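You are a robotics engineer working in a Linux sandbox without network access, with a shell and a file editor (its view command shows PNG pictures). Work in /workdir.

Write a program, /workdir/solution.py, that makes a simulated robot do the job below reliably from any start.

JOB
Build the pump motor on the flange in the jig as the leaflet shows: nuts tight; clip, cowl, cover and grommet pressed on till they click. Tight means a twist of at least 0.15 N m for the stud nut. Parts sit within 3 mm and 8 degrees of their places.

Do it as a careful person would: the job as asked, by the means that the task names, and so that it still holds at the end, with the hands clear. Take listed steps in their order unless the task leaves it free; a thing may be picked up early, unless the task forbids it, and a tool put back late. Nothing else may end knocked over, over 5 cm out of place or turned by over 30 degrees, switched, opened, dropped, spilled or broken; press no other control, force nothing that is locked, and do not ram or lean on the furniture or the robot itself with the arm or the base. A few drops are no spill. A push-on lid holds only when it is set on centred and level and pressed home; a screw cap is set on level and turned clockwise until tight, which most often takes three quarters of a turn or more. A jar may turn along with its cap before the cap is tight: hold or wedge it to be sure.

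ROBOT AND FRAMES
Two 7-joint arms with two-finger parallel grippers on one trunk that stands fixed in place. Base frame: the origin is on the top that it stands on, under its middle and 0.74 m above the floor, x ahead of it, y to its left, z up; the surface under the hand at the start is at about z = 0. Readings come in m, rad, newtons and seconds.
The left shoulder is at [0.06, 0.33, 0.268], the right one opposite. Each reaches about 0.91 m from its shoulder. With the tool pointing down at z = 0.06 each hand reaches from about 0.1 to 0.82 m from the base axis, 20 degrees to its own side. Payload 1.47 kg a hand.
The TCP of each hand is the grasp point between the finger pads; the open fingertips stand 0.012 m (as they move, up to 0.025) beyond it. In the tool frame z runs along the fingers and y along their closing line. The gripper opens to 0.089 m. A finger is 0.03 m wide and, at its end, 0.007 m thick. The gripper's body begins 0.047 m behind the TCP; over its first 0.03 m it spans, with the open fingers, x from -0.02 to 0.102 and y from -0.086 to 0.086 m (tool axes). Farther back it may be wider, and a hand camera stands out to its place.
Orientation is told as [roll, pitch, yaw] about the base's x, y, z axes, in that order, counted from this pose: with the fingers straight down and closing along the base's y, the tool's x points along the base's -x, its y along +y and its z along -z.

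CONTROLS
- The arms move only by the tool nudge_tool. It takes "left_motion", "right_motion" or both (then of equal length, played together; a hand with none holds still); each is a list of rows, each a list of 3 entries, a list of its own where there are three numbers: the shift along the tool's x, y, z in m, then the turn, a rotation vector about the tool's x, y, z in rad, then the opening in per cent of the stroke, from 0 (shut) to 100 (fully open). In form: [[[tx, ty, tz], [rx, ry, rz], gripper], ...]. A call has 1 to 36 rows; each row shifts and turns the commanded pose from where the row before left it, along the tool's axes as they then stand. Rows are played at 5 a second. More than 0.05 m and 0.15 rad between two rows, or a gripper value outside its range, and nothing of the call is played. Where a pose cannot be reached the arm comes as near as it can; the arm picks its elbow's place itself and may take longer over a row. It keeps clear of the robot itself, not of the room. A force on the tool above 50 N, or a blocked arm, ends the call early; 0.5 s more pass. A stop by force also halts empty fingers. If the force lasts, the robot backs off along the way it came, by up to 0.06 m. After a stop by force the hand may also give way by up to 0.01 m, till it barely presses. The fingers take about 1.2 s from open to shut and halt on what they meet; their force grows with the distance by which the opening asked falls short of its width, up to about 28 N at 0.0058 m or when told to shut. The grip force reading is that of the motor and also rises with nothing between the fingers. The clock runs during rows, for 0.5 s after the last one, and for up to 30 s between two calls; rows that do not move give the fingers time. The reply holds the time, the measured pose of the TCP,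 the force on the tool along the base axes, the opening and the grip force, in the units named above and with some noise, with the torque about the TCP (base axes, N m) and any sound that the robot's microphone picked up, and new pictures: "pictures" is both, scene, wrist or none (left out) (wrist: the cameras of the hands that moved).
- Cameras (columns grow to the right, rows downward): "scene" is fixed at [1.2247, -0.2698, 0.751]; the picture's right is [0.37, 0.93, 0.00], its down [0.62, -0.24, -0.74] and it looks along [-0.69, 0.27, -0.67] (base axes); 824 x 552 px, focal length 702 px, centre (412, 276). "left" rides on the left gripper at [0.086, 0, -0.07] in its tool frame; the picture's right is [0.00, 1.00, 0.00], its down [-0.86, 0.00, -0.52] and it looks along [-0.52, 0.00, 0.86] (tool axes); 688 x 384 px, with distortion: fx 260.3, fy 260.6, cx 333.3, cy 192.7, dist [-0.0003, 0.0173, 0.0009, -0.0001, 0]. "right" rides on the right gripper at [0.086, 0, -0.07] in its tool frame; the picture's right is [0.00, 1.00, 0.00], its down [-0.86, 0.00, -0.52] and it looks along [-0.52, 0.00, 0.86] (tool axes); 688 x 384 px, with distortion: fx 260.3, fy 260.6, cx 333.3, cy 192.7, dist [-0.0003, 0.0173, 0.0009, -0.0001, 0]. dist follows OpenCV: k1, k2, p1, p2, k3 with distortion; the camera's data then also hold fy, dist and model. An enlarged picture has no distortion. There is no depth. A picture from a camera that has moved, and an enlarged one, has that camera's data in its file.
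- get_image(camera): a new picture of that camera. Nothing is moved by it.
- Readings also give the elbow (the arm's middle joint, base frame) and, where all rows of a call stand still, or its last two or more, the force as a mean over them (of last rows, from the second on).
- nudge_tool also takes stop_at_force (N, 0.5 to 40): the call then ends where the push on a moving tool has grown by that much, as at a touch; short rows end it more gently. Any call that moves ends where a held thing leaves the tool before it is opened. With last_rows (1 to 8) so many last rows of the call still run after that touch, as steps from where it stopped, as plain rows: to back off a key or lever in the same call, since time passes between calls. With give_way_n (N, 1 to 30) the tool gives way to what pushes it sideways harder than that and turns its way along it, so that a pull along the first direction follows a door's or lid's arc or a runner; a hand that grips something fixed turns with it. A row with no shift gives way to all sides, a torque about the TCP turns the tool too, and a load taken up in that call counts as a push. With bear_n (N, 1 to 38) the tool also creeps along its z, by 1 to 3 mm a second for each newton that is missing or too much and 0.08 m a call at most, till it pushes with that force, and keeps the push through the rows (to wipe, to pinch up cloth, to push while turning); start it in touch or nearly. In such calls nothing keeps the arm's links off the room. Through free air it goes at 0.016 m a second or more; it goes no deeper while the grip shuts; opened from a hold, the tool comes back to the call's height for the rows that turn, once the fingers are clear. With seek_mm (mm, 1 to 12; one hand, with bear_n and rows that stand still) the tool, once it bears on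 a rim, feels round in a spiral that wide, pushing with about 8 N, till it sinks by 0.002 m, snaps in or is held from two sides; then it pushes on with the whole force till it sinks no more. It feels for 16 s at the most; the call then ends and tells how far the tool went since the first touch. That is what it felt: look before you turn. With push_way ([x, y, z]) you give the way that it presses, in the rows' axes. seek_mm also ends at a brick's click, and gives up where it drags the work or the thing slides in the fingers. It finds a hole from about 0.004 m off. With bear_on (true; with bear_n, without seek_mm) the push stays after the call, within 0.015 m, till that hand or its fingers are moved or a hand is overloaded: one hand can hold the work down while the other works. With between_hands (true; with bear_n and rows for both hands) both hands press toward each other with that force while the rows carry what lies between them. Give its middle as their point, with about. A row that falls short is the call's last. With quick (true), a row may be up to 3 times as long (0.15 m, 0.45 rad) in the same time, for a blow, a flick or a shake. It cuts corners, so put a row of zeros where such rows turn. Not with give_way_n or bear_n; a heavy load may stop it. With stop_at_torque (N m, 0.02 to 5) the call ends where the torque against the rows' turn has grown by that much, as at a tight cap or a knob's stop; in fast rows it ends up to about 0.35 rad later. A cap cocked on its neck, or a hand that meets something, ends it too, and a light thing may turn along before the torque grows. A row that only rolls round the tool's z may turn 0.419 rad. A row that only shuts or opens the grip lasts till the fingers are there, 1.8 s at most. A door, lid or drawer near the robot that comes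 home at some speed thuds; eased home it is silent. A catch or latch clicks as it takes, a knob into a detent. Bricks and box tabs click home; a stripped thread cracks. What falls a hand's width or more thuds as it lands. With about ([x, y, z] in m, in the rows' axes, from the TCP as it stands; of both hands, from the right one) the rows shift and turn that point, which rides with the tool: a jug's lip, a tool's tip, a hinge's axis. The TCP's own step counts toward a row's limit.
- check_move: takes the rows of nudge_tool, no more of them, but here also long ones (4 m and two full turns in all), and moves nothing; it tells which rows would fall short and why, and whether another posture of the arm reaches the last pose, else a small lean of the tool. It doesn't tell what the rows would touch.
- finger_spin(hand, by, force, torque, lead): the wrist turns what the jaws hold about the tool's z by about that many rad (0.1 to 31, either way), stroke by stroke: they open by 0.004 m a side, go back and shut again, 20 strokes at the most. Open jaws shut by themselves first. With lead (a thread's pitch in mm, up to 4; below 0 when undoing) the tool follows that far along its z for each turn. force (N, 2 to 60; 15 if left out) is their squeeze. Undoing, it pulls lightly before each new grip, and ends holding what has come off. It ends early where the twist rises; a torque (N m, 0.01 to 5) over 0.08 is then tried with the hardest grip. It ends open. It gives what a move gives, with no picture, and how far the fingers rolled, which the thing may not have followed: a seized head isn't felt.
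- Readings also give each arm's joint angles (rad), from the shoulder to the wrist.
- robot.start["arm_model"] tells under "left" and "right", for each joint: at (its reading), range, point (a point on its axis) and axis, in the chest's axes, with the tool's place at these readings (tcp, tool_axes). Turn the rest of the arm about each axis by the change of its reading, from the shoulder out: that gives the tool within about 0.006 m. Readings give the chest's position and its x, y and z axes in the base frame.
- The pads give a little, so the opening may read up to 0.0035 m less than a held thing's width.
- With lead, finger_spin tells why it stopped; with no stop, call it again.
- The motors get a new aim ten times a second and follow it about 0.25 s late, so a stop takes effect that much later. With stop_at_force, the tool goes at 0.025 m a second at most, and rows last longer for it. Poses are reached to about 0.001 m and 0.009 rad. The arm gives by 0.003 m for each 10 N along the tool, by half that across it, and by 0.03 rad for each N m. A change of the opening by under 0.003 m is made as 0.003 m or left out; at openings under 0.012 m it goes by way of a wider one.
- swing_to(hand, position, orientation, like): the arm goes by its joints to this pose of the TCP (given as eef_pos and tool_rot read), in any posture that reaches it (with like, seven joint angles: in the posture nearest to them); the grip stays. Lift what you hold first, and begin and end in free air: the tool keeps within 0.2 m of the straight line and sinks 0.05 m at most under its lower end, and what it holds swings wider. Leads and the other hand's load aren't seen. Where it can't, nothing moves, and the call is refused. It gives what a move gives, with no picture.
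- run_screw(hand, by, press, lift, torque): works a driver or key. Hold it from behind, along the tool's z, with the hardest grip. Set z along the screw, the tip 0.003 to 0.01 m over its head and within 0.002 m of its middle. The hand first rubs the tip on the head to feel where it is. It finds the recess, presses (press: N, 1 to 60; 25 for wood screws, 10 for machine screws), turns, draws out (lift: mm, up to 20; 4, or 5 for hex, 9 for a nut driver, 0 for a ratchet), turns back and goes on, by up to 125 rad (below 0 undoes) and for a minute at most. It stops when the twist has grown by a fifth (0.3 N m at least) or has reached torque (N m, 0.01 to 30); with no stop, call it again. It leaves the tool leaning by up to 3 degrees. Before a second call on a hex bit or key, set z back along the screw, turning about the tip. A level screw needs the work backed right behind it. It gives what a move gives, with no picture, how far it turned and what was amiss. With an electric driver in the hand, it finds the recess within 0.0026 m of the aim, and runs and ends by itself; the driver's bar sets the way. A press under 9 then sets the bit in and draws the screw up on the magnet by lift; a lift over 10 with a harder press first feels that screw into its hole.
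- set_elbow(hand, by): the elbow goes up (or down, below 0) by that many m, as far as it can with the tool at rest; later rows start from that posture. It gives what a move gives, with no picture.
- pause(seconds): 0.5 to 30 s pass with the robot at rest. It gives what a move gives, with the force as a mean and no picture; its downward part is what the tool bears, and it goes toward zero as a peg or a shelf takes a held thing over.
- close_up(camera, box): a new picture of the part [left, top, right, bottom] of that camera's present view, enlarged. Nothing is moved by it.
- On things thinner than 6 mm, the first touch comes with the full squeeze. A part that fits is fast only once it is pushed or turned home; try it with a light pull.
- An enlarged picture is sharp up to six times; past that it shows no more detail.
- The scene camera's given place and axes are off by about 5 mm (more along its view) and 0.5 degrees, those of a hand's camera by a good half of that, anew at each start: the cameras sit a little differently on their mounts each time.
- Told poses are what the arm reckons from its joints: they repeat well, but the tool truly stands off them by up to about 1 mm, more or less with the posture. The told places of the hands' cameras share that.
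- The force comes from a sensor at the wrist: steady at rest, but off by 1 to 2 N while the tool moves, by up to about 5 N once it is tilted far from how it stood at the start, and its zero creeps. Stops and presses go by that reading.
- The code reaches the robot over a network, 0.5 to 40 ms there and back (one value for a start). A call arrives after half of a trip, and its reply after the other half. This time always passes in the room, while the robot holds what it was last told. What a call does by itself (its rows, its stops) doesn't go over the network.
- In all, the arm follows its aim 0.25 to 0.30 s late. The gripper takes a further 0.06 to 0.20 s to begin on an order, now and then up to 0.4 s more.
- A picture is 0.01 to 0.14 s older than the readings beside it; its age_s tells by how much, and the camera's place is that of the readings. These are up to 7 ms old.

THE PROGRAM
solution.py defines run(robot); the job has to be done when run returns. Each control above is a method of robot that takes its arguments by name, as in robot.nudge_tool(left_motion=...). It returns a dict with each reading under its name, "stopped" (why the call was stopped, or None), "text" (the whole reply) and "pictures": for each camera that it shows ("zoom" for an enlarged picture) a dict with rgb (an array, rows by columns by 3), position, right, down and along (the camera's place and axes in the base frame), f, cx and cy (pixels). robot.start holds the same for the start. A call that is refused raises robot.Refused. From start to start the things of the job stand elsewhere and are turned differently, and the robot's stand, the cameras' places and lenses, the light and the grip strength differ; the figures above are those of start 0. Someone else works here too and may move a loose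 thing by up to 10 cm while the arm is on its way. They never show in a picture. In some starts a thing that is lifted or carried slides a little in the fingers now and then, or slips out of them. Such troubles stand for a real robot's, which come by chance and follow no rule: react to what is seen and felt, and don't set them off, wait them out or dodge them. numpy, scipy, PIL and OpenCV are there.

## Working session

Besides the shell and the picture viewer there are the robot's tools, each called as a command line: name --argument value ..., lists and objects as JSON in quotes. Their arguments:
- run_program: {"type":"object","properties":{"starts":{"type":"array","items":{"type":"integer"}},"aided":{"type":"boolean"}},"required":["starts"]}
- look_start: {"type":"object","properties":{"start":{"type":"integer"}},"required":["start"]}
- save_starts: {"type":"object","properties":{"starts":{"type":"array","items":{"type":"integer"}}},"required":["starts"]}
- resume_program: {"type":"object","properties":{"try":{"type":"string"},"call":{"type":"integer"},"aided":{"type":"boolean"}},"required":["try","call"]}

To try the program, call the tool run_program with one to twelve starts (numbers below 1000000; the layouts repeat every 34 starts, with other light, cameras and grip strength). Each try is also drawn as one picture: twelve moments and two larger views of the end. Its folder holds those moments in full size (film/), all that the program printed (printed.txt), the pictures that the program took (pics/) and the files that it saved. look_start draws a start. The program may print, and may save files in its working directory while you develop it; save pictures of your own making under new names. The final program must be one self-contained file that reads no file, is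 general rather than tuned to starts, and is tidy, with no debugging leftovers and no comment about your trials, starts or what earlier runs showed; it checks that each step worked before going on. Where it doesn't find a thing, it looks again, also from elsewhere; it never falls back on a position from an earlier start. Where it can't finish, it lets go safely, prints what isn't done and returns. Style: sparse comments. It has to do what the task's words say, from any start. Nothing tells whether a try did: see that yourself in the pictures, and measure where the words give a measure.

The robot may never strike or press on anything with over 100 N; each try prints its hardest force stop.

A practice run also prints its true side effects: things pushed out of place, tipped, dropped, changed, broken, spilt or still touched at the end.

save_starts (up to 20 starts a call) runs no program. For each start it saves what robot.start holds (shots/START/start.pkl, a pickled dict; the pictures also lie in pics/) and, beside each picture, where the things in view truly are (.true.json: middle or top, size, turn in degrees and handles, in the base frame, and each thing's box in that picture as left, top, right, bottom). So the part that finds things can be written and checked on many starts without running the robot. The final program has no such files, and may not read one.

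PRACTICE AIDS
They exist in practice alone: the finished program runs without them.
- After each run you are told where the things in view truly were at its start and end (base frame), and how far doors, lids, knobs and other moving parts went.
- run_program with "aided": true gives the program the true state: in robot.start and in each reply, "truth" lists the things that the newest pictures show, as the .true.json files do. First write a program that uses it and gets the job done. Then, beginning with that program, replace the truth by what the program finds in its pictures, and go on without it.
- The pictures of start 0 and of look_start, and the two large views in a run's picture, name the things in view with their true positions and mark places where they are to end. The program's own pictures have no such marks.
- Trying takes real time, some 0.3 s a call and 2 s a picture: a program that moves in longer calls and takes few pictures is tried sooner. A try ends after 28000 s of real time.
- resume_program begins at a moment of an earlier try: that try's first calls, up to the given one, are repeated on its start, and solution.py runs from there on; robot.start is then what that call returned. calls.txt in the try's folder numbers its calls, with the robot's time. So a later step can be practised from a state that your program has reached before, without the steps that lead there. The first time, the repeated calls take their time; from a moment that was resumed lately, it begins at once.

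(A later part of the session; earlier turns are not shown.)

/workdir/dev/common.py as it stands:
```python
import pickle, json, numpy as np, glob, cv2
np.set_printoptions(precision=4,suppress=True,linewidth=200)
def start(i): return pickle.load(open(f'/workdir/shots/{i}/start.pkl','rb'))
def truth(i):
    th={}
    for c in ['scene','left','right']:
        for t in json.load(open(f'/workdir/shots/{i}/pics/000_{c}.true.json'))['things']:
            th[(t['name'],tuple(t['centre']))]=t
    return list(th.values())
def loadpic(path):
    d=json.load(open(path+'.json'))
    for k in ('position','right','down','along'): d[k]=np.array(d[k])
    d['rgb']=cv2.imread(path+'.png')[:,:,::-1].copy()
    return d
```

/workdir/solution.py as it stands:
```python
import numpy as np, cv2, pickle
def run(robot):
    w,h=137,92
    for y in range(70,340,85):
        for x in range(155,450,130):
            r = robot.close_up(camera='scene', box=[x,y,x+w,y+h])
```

View /workdir/pics/m3.png

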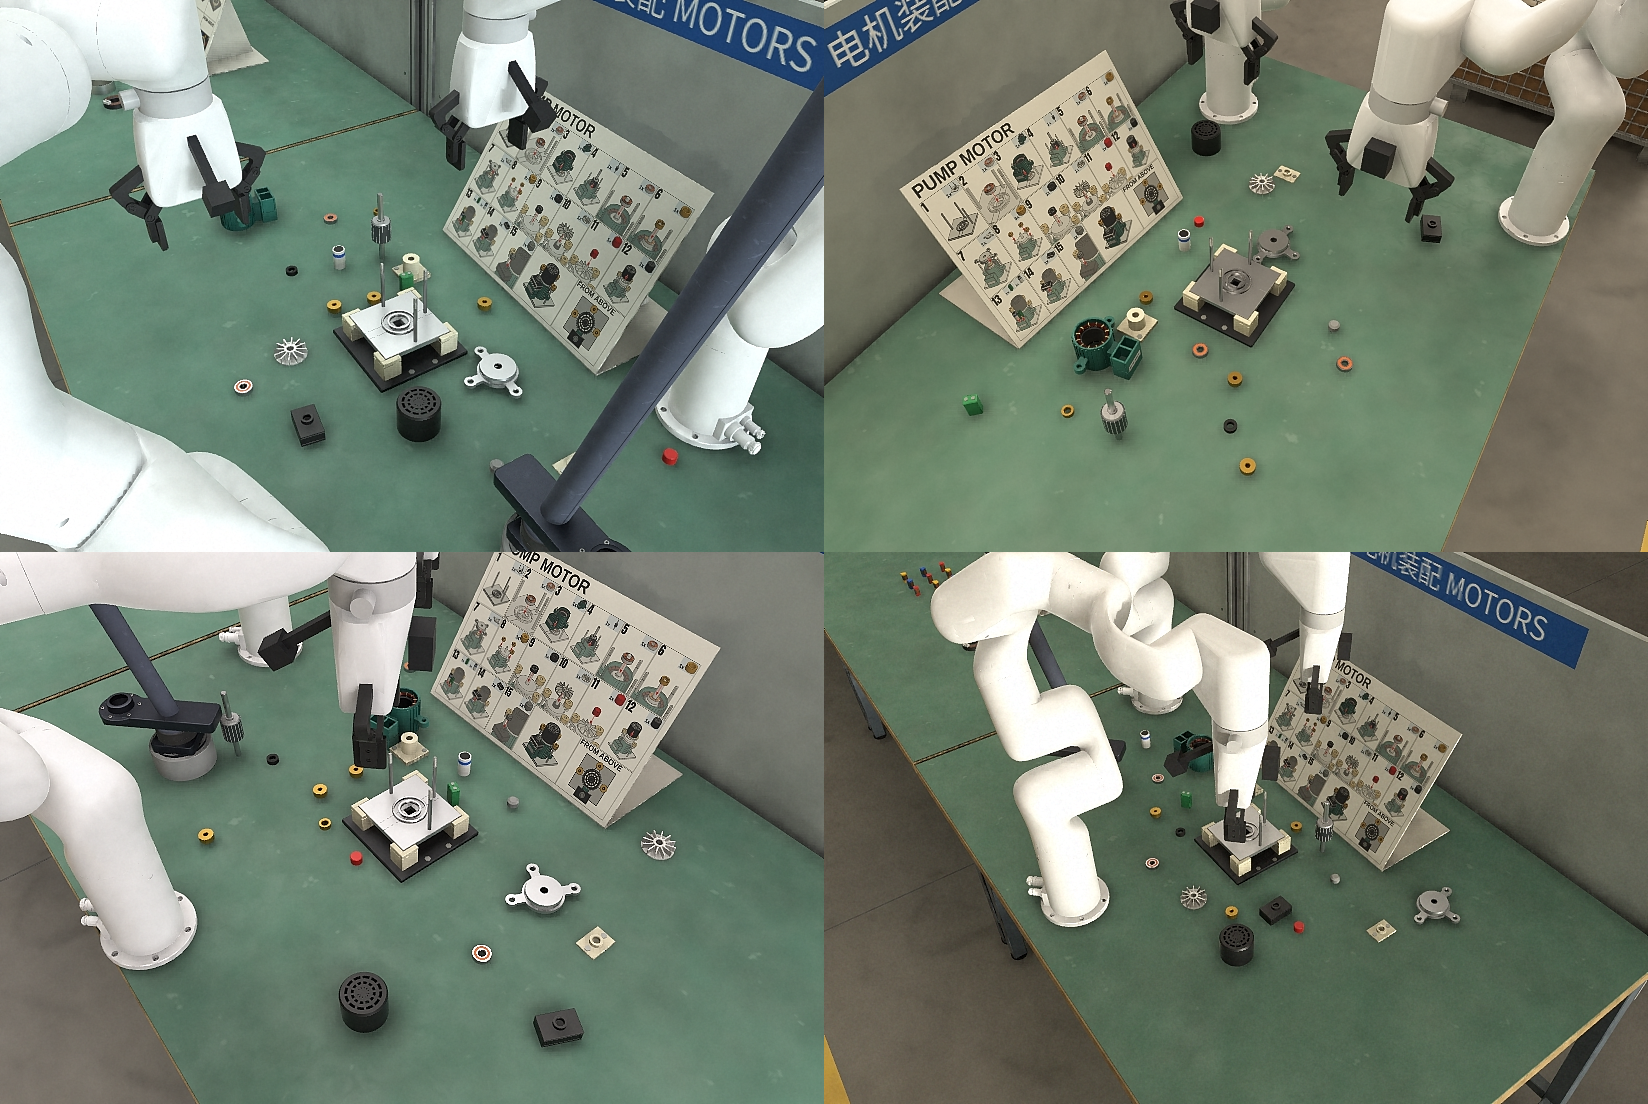

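View /workdir/pics/m4.png

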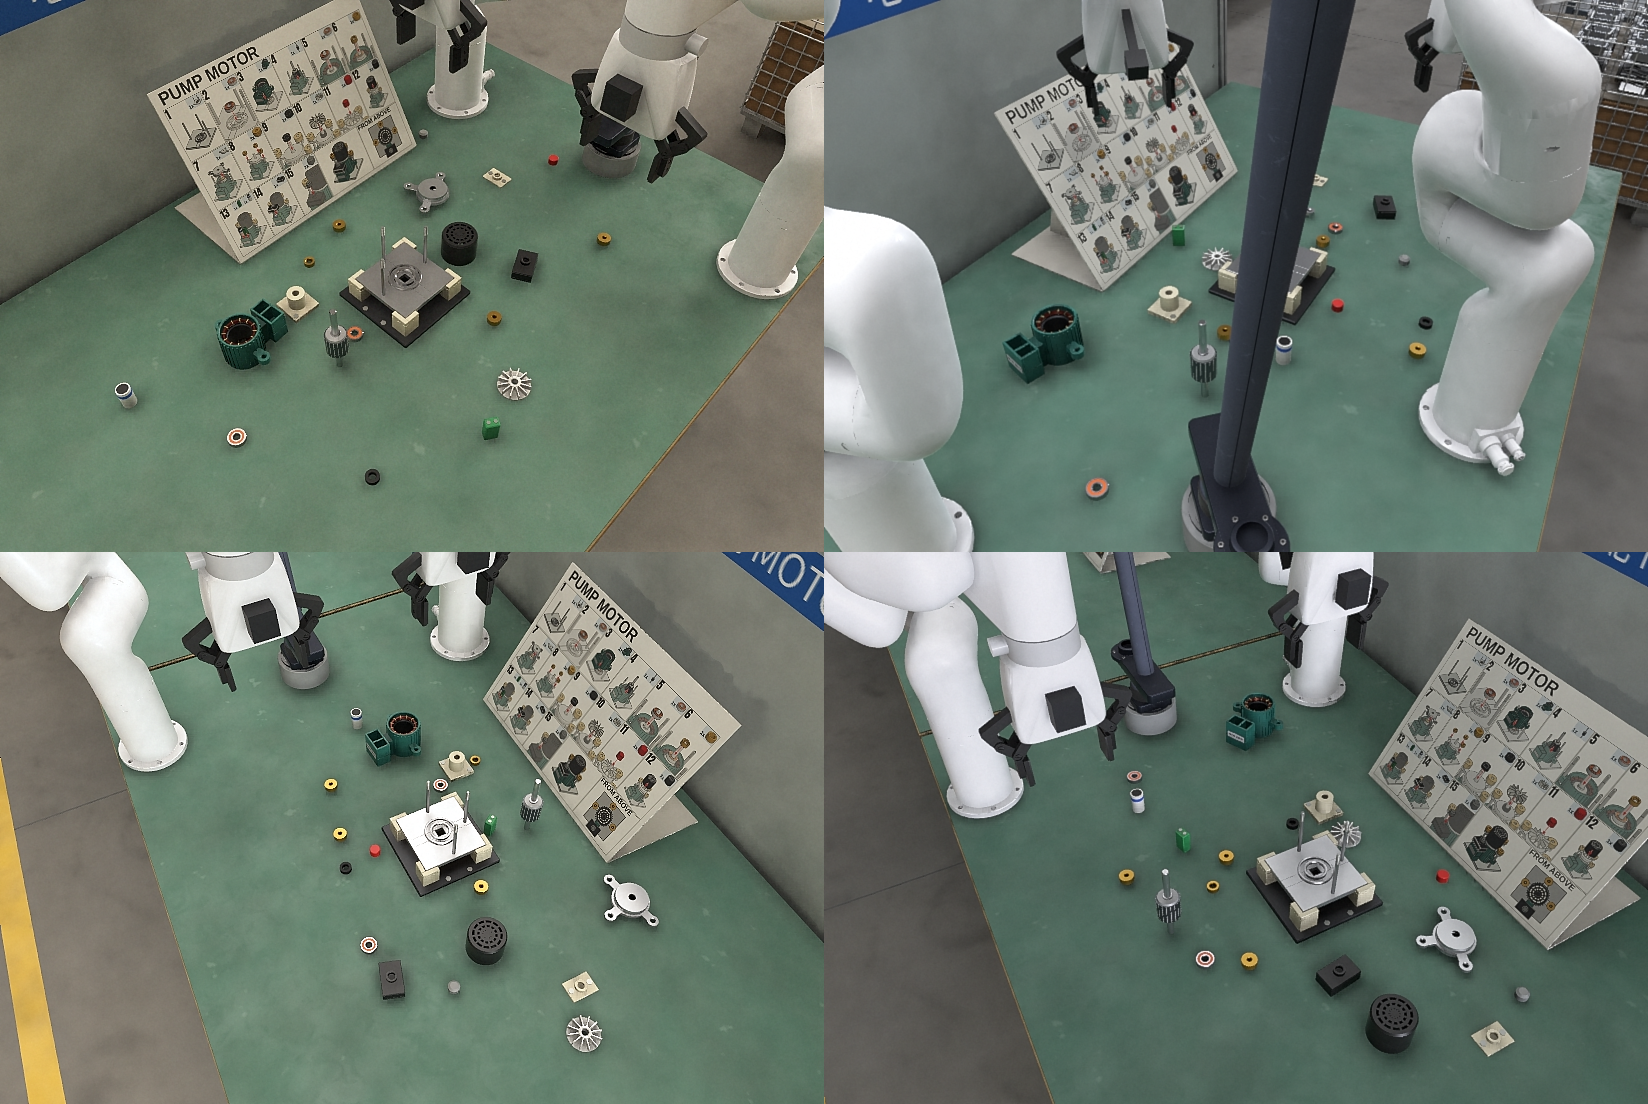

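```bash
cd /workdir; cat > dev/exp_base.py <<'EOF'
import numpy as np, cv2, pickle, time, json
from scipy.spatial.transform import Rotation as Rot
np.set_printoptions(precision=4,suppress=True,linewidth=200)
DOWN=np.diag([-1.,1,-1])
def rz(a): return Rot.from_rotvec([0,0,a]).as_matrix()
def rv(v): return Rot.from_rotvec(v).as_matrix()
def logr(R): return Rot.from_matrix(R).as_rotvec()
class H:
    def __init__(s,robot,side):
        s.r=robot; s.side=side; s.last=robot.start; s.g=100; s.log=[]
    def take(s,r): s.last=r; s.log.append({k:v for k,v in r.items() if k!='pictures'}); return r
    @property
    def p(s): return np.array(s.last[s.side+'_eef_pos'])
    @property
    def R(s): return Rot.from_euler('xyz',s.last[s.side+'_tool_rot']).as_matrix()@DOWN
    @property
    def q(s): return np.array(s.last[s.side+'_joint angles'])
    def rows(s,rows,**k):
        return s.take(s.r.nudge_tool(**{s.side+'_motion':rows},**k))
    def move(s,p,R=None,g=None,step=0.04,**k):
        if g is not None: s.g=g
        p0,R0=s.p,s.R
        R=R0 if R is None else R
        w=logr(R0.T@R); d=np.array(p)-p0
        n=max(1,int(np.ceil(max(np.linalg.norm(d)/step,np.linalg.norm(w)/0.14))))
        rows=[[(((R0@rv(w*i/n)).T@d)/n).tolist(),(w/n).tolist(),s.g] for i in range(n)]
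        for i in range(0,n,36): r=s.rows(rows[i:i+36],**k)
        return r
    def cam(s):
        return s.p+s.R@np.array([.086,0,-.07]), s.R@np.array([[0,1,0],[-.855,0,-.5185],[-.5185,0,.855]]).T
    def zoom(s,P,rad):
        c,A=s.cam(); x=A.T@(np.array(P)-c); u=333.3+260.3*x[0]/x[2]; v=192.7+260.6*x[1]/x[2]
        h=max(32,260*rad/x[2]); w=h*688/384
        u=np.clip(u,w,688-w); v=np.clip(v,h,384-h)
        return s.r.close_up(camera=s.side,box=[int(u-w),int(v-h),int(u+w),int(v+h)])
EOF
cat dev/exp_base.py > solution.py; cat >> solution.py <<'EOF'
def run(robot):
    h=H(robot,'right'); l=H(robot,'left')
    sc=robot.start['pictures']['scene']
    t0=time.time()
    r=robot.close_up(camera='scene',box=[350,200,490,340]); print(r.keys()); print(r.get('truth')); print(time.time()-t0)
    t0=time.time(); r=l.move([.3,.33,.4]); print(time.time()-t0, r['text'])
    t0=time.time(); r=h.move([.45,-.05,.25],DOWN,pictures='wrist'); print(time.time()-t0, r['text']); print(r.get('truth'))
    for i in range(3):
        t0=time.time(); r=h.move([.45,-.05,.25],DOWN); print(time.time()-t0,h.p,logr(h.R@DOWN.T),h.q,r['time_s'])
    for i in range(3):
        t0=time.time(); r=h.rows([[[0,0,0],[0,0,0],100]]); print(time.time()-t0,h.p,logr(h.R@DOWN.T),h.q,r['time_s'])
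    for i in range(6):
        t0=time.time(); r=h.rows([[[0.0002,0,0],[0,0,0.002],100]]); print(time.time()-t0,h.p,logr(h.R@DOWN.T),h.q,r['time_s'])
    t0=time.time(); r=robot.check_move(right_motion=[[[-.5,0,0.1],[0,0,0],100]]); print(time.time()-t0,r)
    t0=time.time(); r=robot.check_move(right_motion=[[[0,0,0],[0,0,3],100],[[0,0,0],[0,0,-3],100],[[0,0,0],[0,0,-3],100]]); print(time.time()-t0,r)
    for yaw in (0,.8,1.6):
        t0=time.time(); r=h.move([.45,-.05,.2],rz(yaw)@DOWN,pictures='wrist'); print(time.time()-t0,h.p,h.q,r['time_s'])
    t0=time.time(); r=h.take(robot.swing_to(hand='right',position=[.45,-.05,.25],orientation=[0,0,3.0])); print(time.time()-t0,r['text'])
    r=robot.get_image(camera='scene')
EOF
```

```text
(no output)
```

run_program --starts '[4]' --aided true

```text
start 4: the program ran to its end; ended at 23 s after 22 calls; force stops 0; side effects: none; picture: runs/005_start4/film.png
truly, at the start (base frame, m): motor bearing middle [0.271, -0.199, 0.004], turned -172.0 degrees; motor stator middle [0.219, -0.003, 0.03], turned -16.0 degrees; motor rotor middle [0.241, 0.141, 0.066], turned -146.0 degrees; motor bearing middle [0.131, 0.092, 0.004], turned 66.0 degrees; bearing spacer middle [0.162, 0.138, 0.004], turned -8.0 degrees; rear shield middle [0.466, -0.231, 0.01], turned 135.0 degrees; dust seal middle [0.475, -0.041, 0.004], turned 44.0 degrees; motor fan middle [0.536, -0.101, 0.006], turned 68.0 degrees; motor capacitor middle [0.292, -0.137, 0.019], turned -6.0 degrees; connector block middle [0.341, 0.173, 0.018], turned 87.0 degrees; stud nut middle [0.409, 0.008, 0.007], turned -32.0 degrees; stud nut middle [0.511, 0.022, 0.007], turned -118.0 degrees; stud nut middle [0.362, 0.019, 0.007], turned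 -130.0 degrees; fan clip middle [0.353, -0.29, 0.006], turned -121.0 degrees; motor cowl middle [0.418, -0.379, 0.023], turned 73.0 degrees; box cover middle [0.614, -0.366, 0.013], turned -56.0 degrees
truly, at the end (base frame, m): motor bearing middle [0.271, -0.199, 0.004], turned -172.0 degrees; motor stator middle [0.219, -0.003, 0.03], turned -16.0 degrees; motor rotor middle [0.241, 0.141, 0.066], turned -146.0 degrees; motor bearing middle [0.131, 0.092, 0.004], turned 66.0 degrees; bearing spacer middle [0.162, 0.138, 0.004], turned -8.0 degrees; rear shield middle [0.466, -0.231, 0.01], turned 135.0 degrees; dust seal middle [0.475, -0.041, 0.004], turned 44.0 degrees; motor fan middle [0.536, -0.101, 0.006], turned 68.0 degrees; motor capacitor middle [0.292, -0.137, 0.019], turned -6.0 degrees; connector block middle [0.341, 0.173, 0.018], turned 87.0 degrees; stud nut middle [0.409, 0.008, 0.007], turned -32.0 degrees; stud nut middle [0.511, 0.022, 0.007], turned -118.0 degrees; stud nut middle [0.362, 0.019, 0.007], turned -130.0 degrees; fan clip middle [0.353, -0.29, 0.006], turned -121.0 degrees; motor cowl middle [0.418, -0.379, 0.023], turned 73.0 degrees; box cover middle [0.614, -0.366, 0.013], turned -56.0 degrees
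0, 'tilt': 0, 'foot_top_z': [0.0, 0.02]}, {'name': 'dust seal', 'centre': [0.475, -0.041, 0.004], 'size': [0.02, 0.02, 0.008], 'yaw': 44.0, 'tilt': 0, 'foot_top_z': [0.0, 0.008]}, {'name': 'motor fan', 'centre': [0.536, -0.101, 0.006], 'size': [0.049, 0.049, 0.012], 'yaw': 68.0, 'tilt': 0, 'foot_top_z': [0.0, 0.012]}, {'name': 'motor capacitor', 'centre': [0.292, -0.137, 0.019], 'size': [0.02, 0.02, 0.038], 'yaw': -6.0, 'tilt': 0, 'foot_top_z': [0.0, 0.038]}, {'name': 'connector block', 'centre': [0.341, 0.173, 0.018], 'size': [0.014, 0.02, 0.036], 'yaw': 87.0, 'tilt': 0, 'foot_top_z': [0.0, 0.036]}, {'name': 'stud nut', 'centre': [0.409, 0.008, 0.007], 'size': [0.022, 0.022, 0.014], 'yaw': -32.0, 'tilt': 0, 'foot_top_z': [0.0, 0.014]}, {'name': 'stud nut', 'centre': [0.511, 0.022, 0.007], 'size': [0.022, 0.022, 0.014], 'yaw': -118.0, 'tilt': 0, 'foot_top_z': [0.0, 0.014]}, {'name': 'stud nut', 'centre': [0.362, 0.019, 0.007], 'size': [0.022, 0.022, 0.014], 'yaw': -130.0, 'tilt': 0, 'foot_top_z': [0.0, 0.014]}, {'name': 'fan clip', 'centre': [0.353, -0.29, 0.006], 'size': [0.018, 0.018, 0.012], 'yaw': -121.0, 'tilt': 0, 'foot_top_z': [0.0, 0.012]}, {'name': 'motor cowl', 'centre': [0.418, -0.379, 0.023], 'size': [0.06, 0.06, 0.046], 'yaw': 73.0, 'tilt': 0, 'foot_top_z': [0.0, 0.046]}, {'name': 'box cover', 'centre': [0.614, -0.366, 0.013], 'size': [0.051, 0.033, 0.025], 'yaw': -56.0, 'tilt': 0, 'foot_top_z': [0.0, 0.025]}], 'pictures': {}}
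0.9489903450012207 [ 0.4493 -0.0495  0.1999] [ 2.457 -0.311 -1.733  2.037 -0.347  1.08  -2.25 ] 14.1
1.2774693965911865 [ 0.451  -0.0505  0.2004] [ 2.403 -0.545 -1.593  2.019 -0.592  1.175 -2.896] 15.9
1.4506685733795166 [ 0.4498 -0.0501  0.1994] [ 2.731 -1.696 -1.018  1.925 -1.496  2.135 -3.061] 17.6
2.608163356781006 time_s: 22.6
left_eef_pos: [0.3002, 0.3303, 0.3997]
left_tool_rot: [0.0, 0.0, 0.0]
left_ft_force: [0.2, 0.4, 0.0]
left_wrist_torque: [-0.06, 0.03, 0.01]
left_opening: 0.0887
left_finger_force: 0.0
left_joint angles: [0.723, -0.852, -0.365, 2.157, -0.279, 1.794, -2.728]
left_elbow: [-0.0691, 0.4679, 0.4981]
right_eef_pos: [0.4501, -0.0502, 0.2495]
right_tool_rot: [0.002, 0.0, 2.995]
right_ft_force: [-0.3, -0.2, 0.0]
right_wrist_torque: [0.02, -0.05, 0.0]
right_opening: 0.0887
right_finger_force: 0.2
right_joint angles: [1.662, 0.044, -1.054, 1.953, 0.04, 1.168, 0.738]
right_elbow: [0.102, -0.2871, 0.5599]
chest position: [-0.0, 0.0001, 0.2679]
chest axes: [[1.0, 0.0, 0.0], [0.0, 1.0, 0.0], [0.0, 0.0, 1.0]]
```

```bash
cd /workdir; cut -c1-900 runs/005_start4/printed.txt | grep -v "^left\|^chest"
```

```text
dict_keys(['stopped', 'text', '3.94 times; it has an f, cx and cy of its own', 'truth', 'pictures'])
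[{'name': 'motor bearing', 'centre': [0.271, -0.199, 0.004], 'size': [0.026, 0.026, 0.008], 'yaw': -172.0, 'tilt': 0, 'foot_top_z': [0.0, 0.008]}, {'name': 'motor stator', 'centre': [0.219, -0.003, 0.03], 'size': [0.11, 0.098, 0.06], 'yaw': -16.0, 'tilt': 0, 'foot_top_z': [0.0, 0.06]}, {'name': 'motor rotor', 'centre': [0.241, 0.141, 0.066], 'size': [0.034, 0.034, 0.132], 'yaw': -146.0, 'tilt': 0, 'foot_top_z': [0.0, 0.132]}, {'name': 'motor bearing', 'centre': [0.131, 0.092, 0.004], 'size': [0.026, 0.026, 0.008], 'yaw': 66.0, 'tilt': 0, 'foot_top_z': [0.0, 0.008]}, {'name': 'bearing spacer', 'centre': [0.162, 0.138, 0.004], 'size': [0.018, 0.018, 0.008], 'yaw': -8.0, 'tilt': 0, 'foot_top_z': [0.0, 0.008]}, {'name': 'rear shield', 'centre': [0.466, -0.231, 0.01], 'size': [0.11, 0.085, 0.02], 'yaw': 135.0, 'tilt': 0, 'foot_top_z': [0.0, 0.02]}, {'name': 'dust seal', 'centre': [0.475, -0.0
0.682828426361084
1.0504982471466064 time_s: 2.1
right_eef_pos: [0.3727, -0.2748, 0.3656]
right_tool_rot: [0.0, 0.0, 0.002]
right_ft_force: [0.0, 0.2, 0.1]
right_wrist_torque: [-0.03, -0.01, 0.0]
right_opening: 0.0887
right_finger_force: 0.0
right_joint angles: [1.449, -0.899, -0.73, 2.093, -0.56, 1.768, -2.325]
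right_elbow: [0.07, -0.5381, 0.4808]
1.4784882068634033 time_s: 4.2
right_eef_pos: [0.4492, -0.0498, 0.2501]
right_tool_rot: [-0.002, 0.002, 0.002]
right_ft_force: [0.2, 0.4, -0.2]
right_wrist_torque: [-0.05, 0.03, 0.0]
right_opening: 0.0887
right_finger_force: 0.0
right_joint angles: [2.337, -0.25, -1.606, 1.944, -0.269, 1.204, -2.314]
right_elbow: [0.1489, -0.3471, 0.5509]
right joints allow a turn about the tool's z of: [5.411, -1.222]
[{'name': 'motor bearing', 'centre': [0.271, -0.199, 0.004], 'size': [0.026, 0.026, 0.008], 'yaw': -172.0, 'tilt': 0, 'foot_top_z': [0.0, 0.008]}, {'name': 'motor stator', 'centre': [0.219, -0.003, 0.03], 'size': [0.11, 0.098, 0.06], 'yaw': -16.0, 'tilt': 0, 'foot_top_z': [0.0, 0.06]}, {'name': 'motor rotor', 'centre': [0.241, 0.141, 0.066], 'size': [0.034, 0.034, 0.132], 'yaw': -146.0, 'tilt': 0, 'foot_top_z': [0.0, 0.132]}, {'name': 'motor bearing', 'centre': [0.131, 0.092, 0.004], 'size': [0.026, 0.026, 0.008], 'yaw': 66.0, 'tilt': 0, 'foot_top_z': [0.0, 0.008]}, {'name': 'bearing spacer', 'centre': [0.162, 0.138, 0.004], 'size': [0.018, 0.018, 0.008], 'yaw': -8.0, 'tilt': 0, 'foot_top_z': [0.0, 0.008]}, {'name': 'rear shield', 'centre': [0.466, -0.231, 0.01], 'size': [0.11, 0.085, 0.02], 'yaw': 135.0, 'tilt': 0, 'foot_top_z': [0.0, 0.02]}, {'name': 'dust seal', 'centre': [0.475, -0.0
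0.3928649425506592 [ 0.4508 -0.0507  0.2504] [0.    0.    0.002] [ 2.337 -0.251 -1.607  1.944 -0.271  1.203 -2.314] 5.0
0.39025020599365234 [ 0.4502 -0.0495  0.2493] [ 0.     0.    -0.007] [ 2.347 -0.251 -1.616  1.944 -0.269  1.199 -2.304] 5.7
0.5238535404205322 [ 0.4498 -0.0503  0.25  ] [0.    0.    0.002] [ 2.332 -0.25  -1.602  1.946 -0.269  1.201 -2.314] 6.5
0.38724470138549805 [ 0.4499 -0.0503  0.25  ] [0.    0.    0.002] [ 2.332 -0.251 -1.602  1.946 -0.269  1.201 -2.314] 7.2
0.39332103729248047 [ 0.4499 -0.0503  0.25  ] [0.    0.    0.002] [ 2.332 -0.251 -1.602  1.946 -0.269  1.201 -2.314] 8.0
0.39608144760131836 [ 0.4499 -0.0503  0.25  ] [0.    0.    0.002] [ 2.334 -0.251 -1.602  1.946 -0.269  1.201 -2.314] 8.7
0.3871324062347412 [ 0.4499 -0.0503  0.25  ] [0.    0.    0.002] [ 2.332 -0.251 -1.602  1.946 -0.269  1.201 -2.314] 9.5
0.3794429302215576 [ 0.4499 -0.0503  0.25  ] [0.    0.    0.002] [ 2.334 -0.251 -1.602  1.946 -0.269  1.201 -2.314] 10.2
0.40303611755371094 [ 0.4499 -0.0503  0.25  ] [0.    0.    0.002] [ 2.332 -0.251 -1.602  1.946 -0.269  1.201 -2.314] 10.9
1.8334290981292725 [ 0.4489 -0.0501  0.2502] [ 0.     0.    -0.007] [ 2.328 -0.246 -1.599  1.948 -0.265  1.199 -2.307] 11.7
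0.381650447845459 [ 0.4489 -0.05    0.2502] [ 0.     0.    -0.007] [ 2.328 -0.248 -1.599  1.948 -0.265  1.199 -2.307] 12.4
0.3867521286010742 [ 0.4489 -0.0501  0.2502] [ 0.     0.    -0.007] [ 2.328 -0.248 -1.599  1.948 -0.265  1.199 -2.307] 13.2
0.17144417762756348 {'stopped': None, 'text': 'right hand would fall short: row 1 (row 1: joint 1 at its end (1 is at the shoulder); short by 0.282 m and 0.0 rad; no clear posture reaches the last pose from here)', 'right hand would fall short': 'row 1 (row 1: joint 1 at its end (1 is at the shoulder); short by 0.282 m and 0.0 rad; no clear posture reaches the last pose from here)', 'truth': [{'name': 'motor bearing', 'centre': [0.271, -0.199, 0.004], 'size': [0.026, 0.026, 0.008], 'yaw': -172.0, 'tilt': 0, 'foot_top_z': [0.0, 0.008]}, {'name': 'motor stator', 'centre': [0.219, -0.003, 0.03], 'size': [0.11, 0.098, 0.06], 'yaw': -16.0, 'tilt': 0, 'foot_top_z': [0.0, 0.06]}, {'name': 'motor rotor', 'centre': [0.241, 0.141, 0.066], 'size': [0.034, 0.034, 0.132], 'yaw': -146.0, 'tilt': 0, 'foot_top_z': [0.0, 0.132]}, {'name': 'motor bearing', 'centre': [0.131, 0.092, 0.004], 'size': [0.026, 
0.7624647617340088 {'stopped': None, 'text': 'right hand would fall short: row 3 (row 3: joint 7 at its end (1 is at the shoulder); short by 0.0 m and 1.553 rad; another posture of the arm reaches the last pose)', 'right hand would fall short': 'row 3 (row 3: joint 7 at its end (1 is at the shoulder); short by 0.0 m and 1.553 rad; another posture of the arm reaches the last pose)', 'truth': [{'name': 'motor bearing', 'centre': [0.271, -0.199, 0.004], 'size': [0.026, 0.026, 0.008], 'yaw': -172.0, 'tilt': 0, 'foot_top_z': [0.0, 0.008]}, {'name': 'motor stator', 'centre': [0.219, -0.003, 0.03], 'size': [0.11, 0.098, 0.06], 'yaw': -16.0, 'tilt': 0,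 'foot_top_z': [0.0, 0.06]}, {'name': 'motor rotor', 'centre': [0.241, 0.141, 0.066], 'size': [0.034, 0.034, 0.132], 'yaw': -146.0, 'tilt': 0, 'foot_top_z': [0.0, 0.132]}, {'name': 'motor bearing', 'centre': [0.131, 0.092, 0.004], 'size': [0.026, 0
0.9489903450012207 [ 0.4493 -0.0495  0.1999] [ 2.457 -0.311 -1.733  2.037 -0.347  1.08  -2.25 ] 14.1
1.2774693965911865 [ 0.451  -0.0505  0.2004] [ 2.403 -0.545 -1.593  2.019 -0.592  1.175 -2.896] 15.9
1.4506685733795166 [ 0.4498 -0.0501  0.1994] [ 2.731 -1.696 -1.018  1.925 -1.496  2.135 -3.061] 17.6
2.608163356781006 time_s: 22.6
right_eef_pos: [0.4501, -0.0502, 0.2495]
right_tool_rot: [0.002, 0.0, 2.995]
right_ft_force: [-0.3, -0.2, 0.0]
right_wrist_torque: [0.02, -0.05, 0.0]
right_opening: 0.0887
right_finger_force: 0.2
right_joint angles: [1.662, 0.044, -1.054, 1.953, 0.04, 1.168, 0.738]
right_elbow: [0.102, -0.2871, 0.5599]
```

View /workdir/runs/005_start4/film.png

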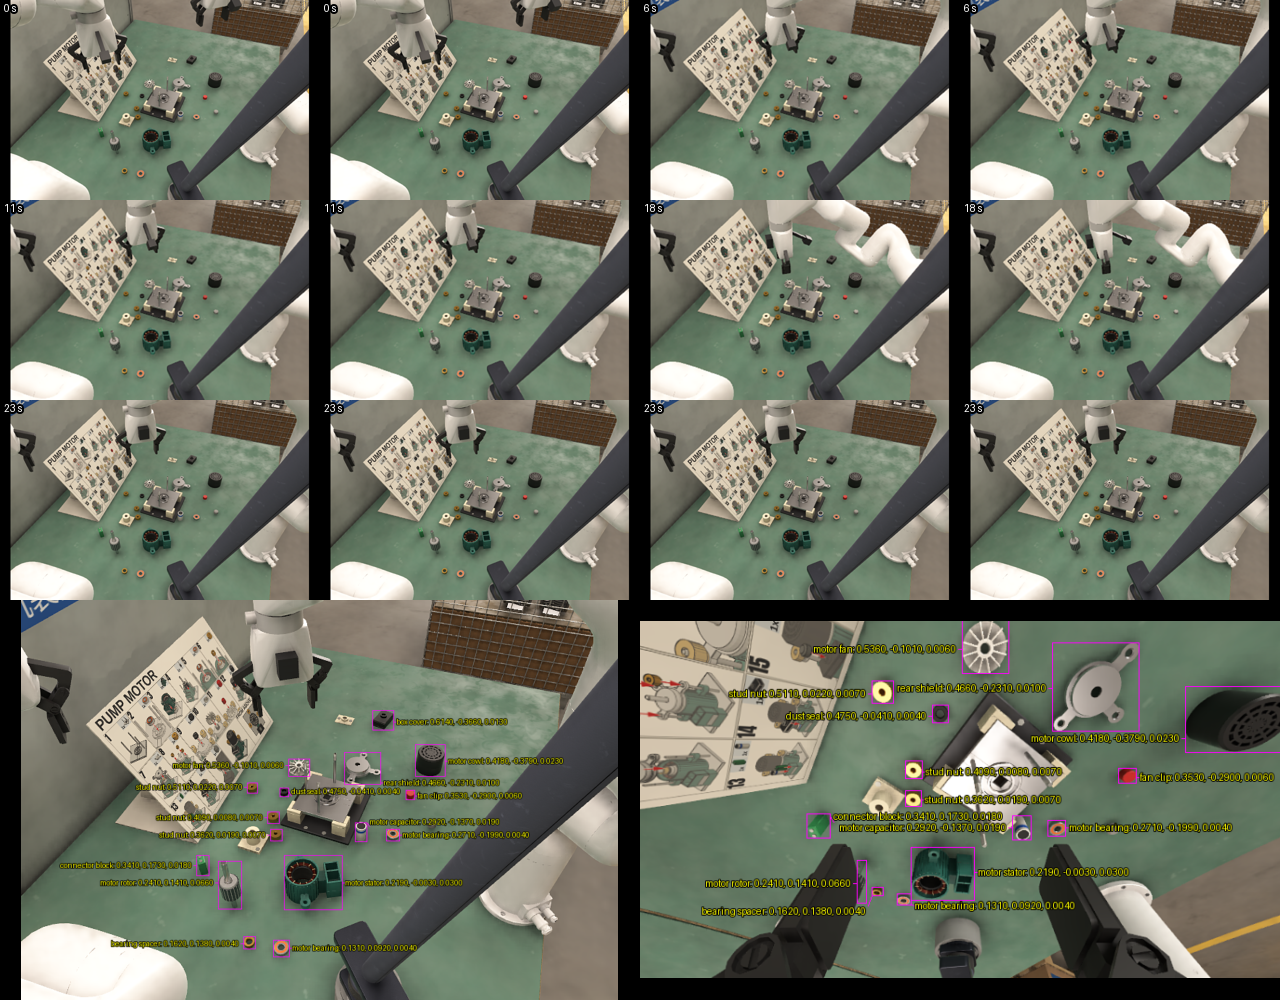

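```bash
cd /workdir; cat >> dev/exp_base.py <<'EOF'
def skew(a): return np.array([[0,-a[2],a[1]],[a[2],0,-a[0]],[-a[1],a[0],0]])
class Kin:
    def __init__(s,start,side):
        m=start['arm_model'][side]; c=np.array(start['chest position'])
        s.at=np.array(m['at']); s.lim=np.array(m['range']); s.P=np.array(m['point'])+c; s.A=np.array(m['axis']); s.A/=np.linalg.norm(s.A,axis=1)[:,None]
        s.tcp=np.array(m['tcp'])+c; s.R0=Rot.from_matrix(np.array(m['tool_axes']).T).as_matrix(); s.sg=s.A[0,2]
    def fk(s,q):
        R=np.eye(3); t=np.zeros(3); P=[];A=[]
        for i in range(7):
            P.append(R@s.P[i]+t); A.append(R@s.A[i])
            K=skew(s.A[i]); d=q[i]-s.at[i]; Q=np.eye(3)+np.sin(d)*K+(1-np.cos(d))*K@K
            t=t+R@(s.P[i]-Q@s.P[i]); R=R@Q
        return R@s.tcp+t,R@s.R0,np.array(P),np.array(A)
    def ik(s,p,R,q=None):
        if q is None:
            az=np.arctan2(p[1]-s.P[0,1],p[0]-s.P[0,0]); q=np.array([s.sg*az,0,0,1.4,0,1.4,0])
            _,R1,_,A=s.fk(q); 
            x=R[:,0]; q[6]=np.arctan2(np.cross(R1[:,0],x)@A[6],R1[:,0]@x)
        q=np.array(q,float)
        for it in range(100):
            p1,R1,P,A=s.fk(q); e=np.r_[p-p1,.3*logr(R@R1.T)]
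            if np.linalg.norm(e)<1e-5: return q
            J=np.vstack([np.cross(A,p1-P).T,.3*A.T]); J[:,2]=0
            d=J.T@np.linalg.solve(J@J.T+1e-4*np.eye(6),e); q=np.clip(q+d*min(1,.4/abs(d).max()),s.lim[:,0]+.02,s.lim[:,1]-.02)
        return None
def swing(h,p,R):
    k=Kin(h.r.start,h.side); q=k.ik(np.array(p),R)
    if q is None: print('no ik',p); return False
    try: h.take(h.r.swing_to(hand=h.side,position=list(map(float,p)),orientation=Rot.from_matrix(R@DOWN).as_euler('xyz').tolist(),like=q.tolist()))
    except h.r.Refused as e: print('refused',p,e); return False
    print('swing',h.last['time_s'],(h.p-p)*1000,logr(h.R@R.T),h.q-q,h.last['stopped'])
    return True
EOF
python3 - <<'EOF'
import sys; sys.path.insert(0,'dev')
from common import *; from exp_base import *
s=start(4)
for side in ('left','right'):
    k=Kin(s,side); p,R,P,A=k.fk(np.zeros(7)); print(side,p,R,P,A,sep='\n')
    print(k.ik(np.array([.45,0,.2]),DOWN))
EOF
cat dev/exp_base.py > solution.py; cat >> solution.py <<'EOF'
def run(robot):
    h=H(robot,'right'); l=H(robot,'left')
    swing(l,[.25,.4,.42],DOWN)
    T={}
    for t in robot.start['truth']: T.setdefault(t['name'],np.array(t['centre']))
    p=np.array([.4,-.3,.25]); swing(h,p,DOWN)
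    rng=np.random.default_rng(0)
    for st in (20,20,20,5,5,5,5,2,2,2,2,1,1,1,1,.5,.5,.5,.5):
        d=rng.normal(size=3); d*=st/1000/np.linalg.norm(d); p=p+d
        h.rows([[(DOWN.T@d).tolist(),[0,0,0],100]]); print(st,(h.p-p)*1000,logr(h.R@DOWN.T))
    n=0
    def tour(name,c,z,rad,yaws,hh=h):
        for y in yaws:
            R=rz(y)@DOWN
            cam=np.array([c[0],c[1],z])
            if swing(hh,cam,R):
                hh.zoom(c,rad); print('PIC',name,y)
    J=np.array([.375,-.105,.07])
    tour('jig',J,.2,.085,(-1,0,1,2,3))
    swing(h,[.4,-.3,.25],DOWN)
    tour('cowl',T['motor cowl'],.11,.045,(-1,0,1.5))
    tour('cover',T['box cover'],.08,.035,(-1.5,-.5,.5,1.5))
    swing(h,[.4,-.3,.2],DOWN)
    tour('clip',T['fan clip'],.09,.02,(0,.5))
    tour('shield',T['rear shield'],.17,.06,(0,1,2))
    tour('bearing',np.array([.271,-.199,.004]),.16,.02,(0,1,))
    tour('stator',T['motor stator'],.19,.07,(0,1,2,3))
    tour('rotor',T['motor rotor'],.2,.07,(1,2,3))
    tour('fan',T['motor fan'],.18,.03,(0,1))
    tour('cap',T['motor capacitor'],.18,.03,(0,1))
EOF
```

```text
left
[-0.0411  0.33    1.1501]
[[-1.     -0.0001  0.0001]
 [ 0.0001 -1.     -0.0001]
 [ 0.0001 -0.0001  1.    ]]
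[[ 0.06    0.3301  0.2679]
 [ 0.06    0.3301  0.2679]
 [ 0.06    0.3301  0.5609]
 [ 0.1125  0.3301  0.5609]
 [ 0.035   0.3301  0.9034]
 [ 0.035   0.3301  0.9034]
 [-0.041   0.3301  1.0003]]
[[ 0.      0.     -1.    ]
 [-0.0001  1.      0.    ]
 [-0.     -0.     -1.    ]
 [-0.      1.     -0.    ]
 [-0.0001  0.     -1.    ]
 [-0.      1.      0.    ]
 [-0.0001  0.0001 -1.    ]]
[ 0.7024  0.1615  0.      1.9263 -0.      1.0538 -2.4393]
right
[-0.0409 -0.3299  1.1503]
[[-1.     -0.0002 -0.    ]
 [ 0.0002 -1.      0.    ]
 [-0.      0.      1.    ]]
[[ 0.06   -0.3299  0.2679]
 [ 0.06   -0.3299  0.2679]
 [ 0.06   -0.3299  0.5609]
 [ 0.1125 -0.3299  0.561 ]
 [ 0.035  -0.3298  0.9035]
 [ 0.035  -0.3298  0.9035]
 [-0.0409 -0.3298  1.0005]]
[[ 0.      0.      1.    ]
 [ 0.0001  1.      0.    ]
 [-0.     -0.      1.    ]
 [ 0.0001  1.     -0.    ]
 [-0.      0.      1.    ]
 [ 0.0001  1.     -0.0001]
 [-0.      0.      1.    ]]
[ 0.702   0.1607  0.      1.9271  0.0001  1.0538 -2.4395]
```

run_program --starts '[4]' --aided true

```text
start 4: the program ran to its end; ended at 158 s after 80 calls; force stops 0; side effects: none; picture: runs/006_start4/film.png
truly, at the start (base frame, m): motor bearing middle [0.271, -0.199, 0.004], turned -172.0 degrees; motor stator middle [0.219, -0.003, 0.03], turned -16.0 degrees; motor rotor middle [0.241, 0.141, 0.066], turned -146.0 degrees; motor bearing middle [0.131, 0.092, 0.004], turned 66.0 degrees; bearing spacer middle [0.162, 0.138, 0.004], turned -8.0 degrees; rear shield middle [0.466, -0.231, 0.01], turned 135.0 degrees; dust seal middle [0.475, -0.041, 0.004], turned 44.0 degrees; motor fan middle [0.536, -0.101, 0.006], turned 68.0 degrees; motor capacitor middle [0.292, -0.137, 0.019], turned -6.0 degrees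; connector block middle [0.341, 0.173, 0.018], turned 87.0 degrees; stud nut middle [0.409, 0.008, 0.007], turned -32.0 degrees; stud nut middle [0.511, 0.022, 0.007], turned -118.0 degrees; stud nut middle [0.362, 0.019, 0.007], turned -130.0 degrees; fan clip middle [0.353, -0.29, 0.006], turned -121.0 degrees; motor cowl middle [0.418, -0.379, 0.023], turned 73.0 degrees; box cover middle [0.614, -0.366, 0.013], turned -56.0 degrees
truly, at the end (base frame, m): motor bearing middle [0.271, -0.199, 0.004], turned -172.0 degrees; motor stator middle [0.219, -0.003, 0.03], turned -16.0 degrees; motor rotor middle [0.241, 0.141, 0.066], turned -146.0 degrees; motor bearing middle [0.131, 0.092, 0.004], turned 66.0 degrees; bearing spacer middle [0.162, 0.138, 0.004], turned -8.0 degrees; rear shield middle [0.466, -0.231, 0.01], turned 135.0 degrees; dust seal middle [0.475, -0.041, 0.004], turned 44.0 degrees; motor fan middle [0.536, -0.101, 0.006], turned 68.0 degrees; motor capacitor middle [0.292, -0.137, 0.019], turned -6.0 degrees; connector block middle [0.341, 0.173, 0.018], turned 87.0 degrees; stud nut middle [0.409, 0.008, 0.007], turned -32.0 degrees; stud nut middle [0.511, 0.022, 0.007], turned -118.0 degrees; stud nut middle [0.362, 0.019, 0.007], turned -130.0 degrees; fan clip middle [0.353, -0.29, 0.006], turned -121.0 degrees; motor cowl middle [0.418, -0.379, 0.023], turned 73.0 degrees; box cover middle [0.614, -0.366, 0.013], turned -56.0 degrees
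11 -0.044   0.0038  0.0279 -0.0053 -0.0194] None
PIC cover 0.5
swing 62.6 [-0.5  0.  -0.4] [ 0.     0.    -0.001] [-0.0149 -0.0012  0.017   0.004  -0.0121 -0.0044  0.0085] None
PIC cover 1.5
no ik [0.4, -0.3, 0.2]
swing 68.5 [ 0.  -0.4 -0.6] [0. 0. 0.] [ 0.0119  0.0013 -0.014  -0.0001 -0.0071 -0.0018  0.0045] None
PIC clip 0
swing 75.7 [ 0.2 -0.3 -0.4] [-0.0018 -0.001  -0.002 ] [-0.0041  0.0011  0.005   0.     -0.0001 -0.0038  0.0034] None
PIC clip 0.5
swing 82.8 [ 0.1  0.2 -0.5] [0.    0.    0.003] [ 0.0962  0.0009 -0.093   0.0003 -0.0101 -0.0007  0.0068] None
PIC shield 0
swing 89.5 [-0.1 -0.2  0.4] [ 0.0019  0.0011 -0.003 ] [-0.0397 -0.0003  0.038   0.0005  0.0089  0.0023 -0.0033] None
PIC shield 1
swing 91.3 [-0.1 -0.2  0.1] [0.0006 0.0036 0.    ] [-0.0019  0.0025  0.     -0.0034  0.0019  0.0042 -0.0015] None
PIC shield 2
swing 96.5 [ 0.3  0.1 -0.1] [-0.    -0.003 -0.002] [ 0.021  -0.0018 -0.021   0.0017 -0.0191 -0.0035  0.0176] None
PIC bearing 0
swing 103.1 [ 0.  -0.2 -0.4] [-0.0038 -0.0023  0.003 ] [-0.0559 -0.0001  0.059  -0.0001  0.0419  0.0006 -0.0365] None
PIC bearing 1
swing 109.1 [-0.3 -0.5 -0.4] [ 0.     0.    -0.002] [-0.001  -0.0009  0.002   0.0016 -0.0001 -0.0002  0.0026] None
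PIC stator 0
swing 110.9 [ 0.1  0.  -0.2] [0. 0. 0.] [-0.0009  0.0009  0.     -0.0003 -0.0001 -0.0002  0.0007] None
PIC stator 1
swing 117.6 [ 0.1 -0.3 -0.4] [ 0.0026 -0.001  -0.003 ] [-0.0269 -0.0013  0.026   0.0039  0.0099 -0.0042 -0.0065] None
PIC stator 2
swing 119.5 [ 0.1 -0.4 -0.5] [ 0.0003  0.002  -0.003 ] [-0.027   0.0006  0.026   0.002   0.0099 -0.0002 -0.0066] None
PIC stator 3
swing 124.9 [-0.2  0.3  0.4] [-0.0005 -0.0008  0.002 ] [-0.0727  0.0006  0.077  -0.0001 -0.0141  0.001   0.0089] None
PIC rotor 1
swing 131.5 [ 0.3 -0.1  0.5] [-0.0019 -0.0031  0.002 ] [-0.0147  0.0004  0.017  -0.0019 -0.0071  0.0009  0.0037] None
PIC rotor 2
swing 133.4 [-0.1  0.1  0.4] [ 0.0016 -0.0033 -0.002 ] [-0.0918 -0.0008  0.098   0.0023 -0.0191 -0.0031  0.0156] None
PIC rotor 3
swing 138.7 [ 0.1  0.4 -0.6] [ 0.002  0.002 -0.001] [-0.0381  0.002   0.042  -0.0006 -0.0101 -0.001   0.0094] None
PIC fan 0
swing 145.3 [-0.1  0.2 -0.3] [-0.0002 -0.0022 -0.002 ] [ 0.0279 -0.0002 -0.028   0.0026  0.0069 -0.003  -0.0017] None
PIC fan 1
swing 151.7 [ 0.  -0.2 -0.2] [ 0.002 -0.003  0.002] [ 0.0185 -0.0025 -0.017   0.0038 -0.0121 -0.0029  0.0081] None
PIC cap 0
swing 158.3 [ 0.  -0.1 -0.2] [-0.0033 -0.0014 -0.002 ] [-0.0543 -0.0007  0.054  -0.0001  0.0279  0.0001 -0.0219] None
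PIC cap 1
```

```bash
cd /workdir; head -42 runs/006_start4/printed.txt; ls runs/006_start4/pics | grep png | tr '\n' ' '; cat > dev/mont.py <<'EOF'
import sys,cv2,numpy as np
def mont(files,out,cols=2,scale=1,gain=1):
    ims=[cv2.imread(f) if isinstance(f,str) else f for f in files]
    h=max(i.shape[0] for i in ims); w=max(i.shape[1] for i in ims)
    rows=(len(ims)+cols-1)//cols
    o=np.zeros((rows*h,cols*w,3),np.uint8)
    for k,i in enumerate(ims): o[k//cols*h:k//cols*h+i.shape[0],k%cols*w:k%cols*w+i.shape[1]]=i
    if gain!=1: o=(255*(o/255.)**(1/gain)).astype(np.uint8)
    if scale!=1: o=cv2.resize(o,None,fx=scale,fy=scale,interpolation=cv2.INTER_AREA)
    cv2.imwrite(out,o)
if __name__=='__main__':
    mont(sys.argv[5:],sys.argv[1],int(sys.argv[2]),float(sys.argv[3]),float(sys.argv[4]))
EOF
python3 dev/mont.py pics/a.png 2 1 1.3 $(ls runs/006_start4/pics/*zoom.png | head -8)
```

```text
swing 6.6 [ 0.1  0.1 -0.5] [-0.005  0.    -0.002] [-0.0107 -0.0005  0.002   0.0012  0.0049 -0.0002 -0.0092] None
no ik [ 0.4  -0.3   0.25]
20 [-27.8763  25.1678 115.6647] [0.    0.    0.002]
20 [-27.9806  25.0304 115.1194] [0.    0.    0.002]
20 [-28.0107  25.1594 115.2229] [-0.002  0.002  0.002]
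5 [-27.3272  25.5678 114.9764] [0. 0. 0.]
5 [-27.3352  25.1811 115.23  ] [0.    0.    0.002]
5 [-27.6436  25.5992 115.5677] [0.    0.    0.002]
5 [-27.8679  25.1788 115.3374] [-0.     0.002  0.002]
2 [-27.6199  25.3317 115.0867] [0.    0.    0.002]
2 [-28.0593  24.9715 115.0535] [0.    0.    0.002]
2 [-27.8076  25.2414 114.935 ] [0.    0.    0.002]
2 [-27.2722  24.8424 115.1403] [0.    0.    0.002]
1 [-28.2654  24.8276 115.6191] [0.    0.    0.002]
1 [-27.53    24.9535 114.8572] [0.    0.    0.002]
1 [-28.0343  25.463  115.0446] [0.    0.    0.002]
1 [-27.5869  25.368  114.8771] [0.    0.    0.002]
0.5 [-27.5232  25.172  115.5792] [0.    0.    0.002]
0.5 [-27.922   24.881  115.5001] [0.    0.    0.002]
0.5 [-27.4826  24.8826 115.2614] [0.    0.    0.002]
0.5 [-27.8272  25.2429 115.1094] [0.    0.    0.002]
swing 22.5 [ 0.4  0.5 -0.9] [ 0.     0.    -0.004] [-0.0061  0.0025  0.007   0.0012  0.0019 -0.0033  0.0035] None
PIC jig -1
swing 24.3 [-0.1  0.1  0. ] [0.004 0.    0.002] [ 0.0191 -0.0005 -0.019   0.0022 -0.0021 -0.0013  0.0017] None
PIC jig 0
swing 31.0 [ 0.2 -0.1 -0.2] [0. 0. 0.] [-0.0628  0.0003  0.059   0.0013  0.0169 -0.0013 -0.0144] None
PIC jig 1
swing 32.9 [-0.2 -0.1  0.2] [0.    0.    0.004] [ 0.0241 -0.0009 -0.023  -0.0005 -0.0071  0.0018  0.0035] None
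PIC jig 2
swing 34.7 [-0.2 -0.2 -0.2] [ 0.  0. -0.] [-0.013   0.0001  0.012  -0.0004  0.0029 -0.0002 -0.0026] None
PIC jig 3
no ik [0.4, -0.3, 0.25]
swing 38.9 [-0.3  0.2  0.1] [ 0.0028 -0.0006  0.001 ] [ 0.0844 -0.0015 -0.086   0.0016 -0.0191 -0.0017  0.011 ] None
PIC cowl -1
swing 45.5 [ 0.1  0.4 -0.4] [0. 0. 0.] [-0.0485  0.0013  0.051  -0.0002  0.0119 -0.0017 -0.0081] None
PIC cowl 0
swing 47.9 [ 0.2  0.4 -0.4] [0.0001 0.002  0.003 ] [ 0.0034  0.003  -0.002   0.0001 -0.0021 -0.0017  0.0008] None
PIC cowl 1.5
swing 52.3 [ 0.1  0.2 -0.2] [-0.0021  0.0019 -0.003 ] [-0.0309  0.0021  0.037  -0.0035 -0.0261  0.0028  0.0226] None
PIC cover -1.5
swing 54.1 [-0.3 -0.2 -0.4] [-0.0027 -0.0008  0.003 ] [-0.0378  0.0011  0.044   0.0015 -0.0301 -0.0022  0.0187] None
PIC cover -0.5
000_left.png 000_right.png 000_scene.png 026_zoom.png 028_zoom.png 031_zoom.png 033_zoom.png 035_zoom.png 038_zoom.png 041_zoom.png 043_zoom.png 046_zoom.png 048_zoom.png 051_zoom.png 053_zoom.png 056_zoom.png 059_zoom.png 062_zoom.png 065_zoom.png 067_zoom.png 070_zoom.png 073_zoom.png 076_zoom.png 078_zoom.png 081_zoom.png 083_zoom.png 086_zoom.png 089_zoom.png 091_zoom.png 094_zoom.png 096_zoom.png 099_zoom.png 101_zoom.png 
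```

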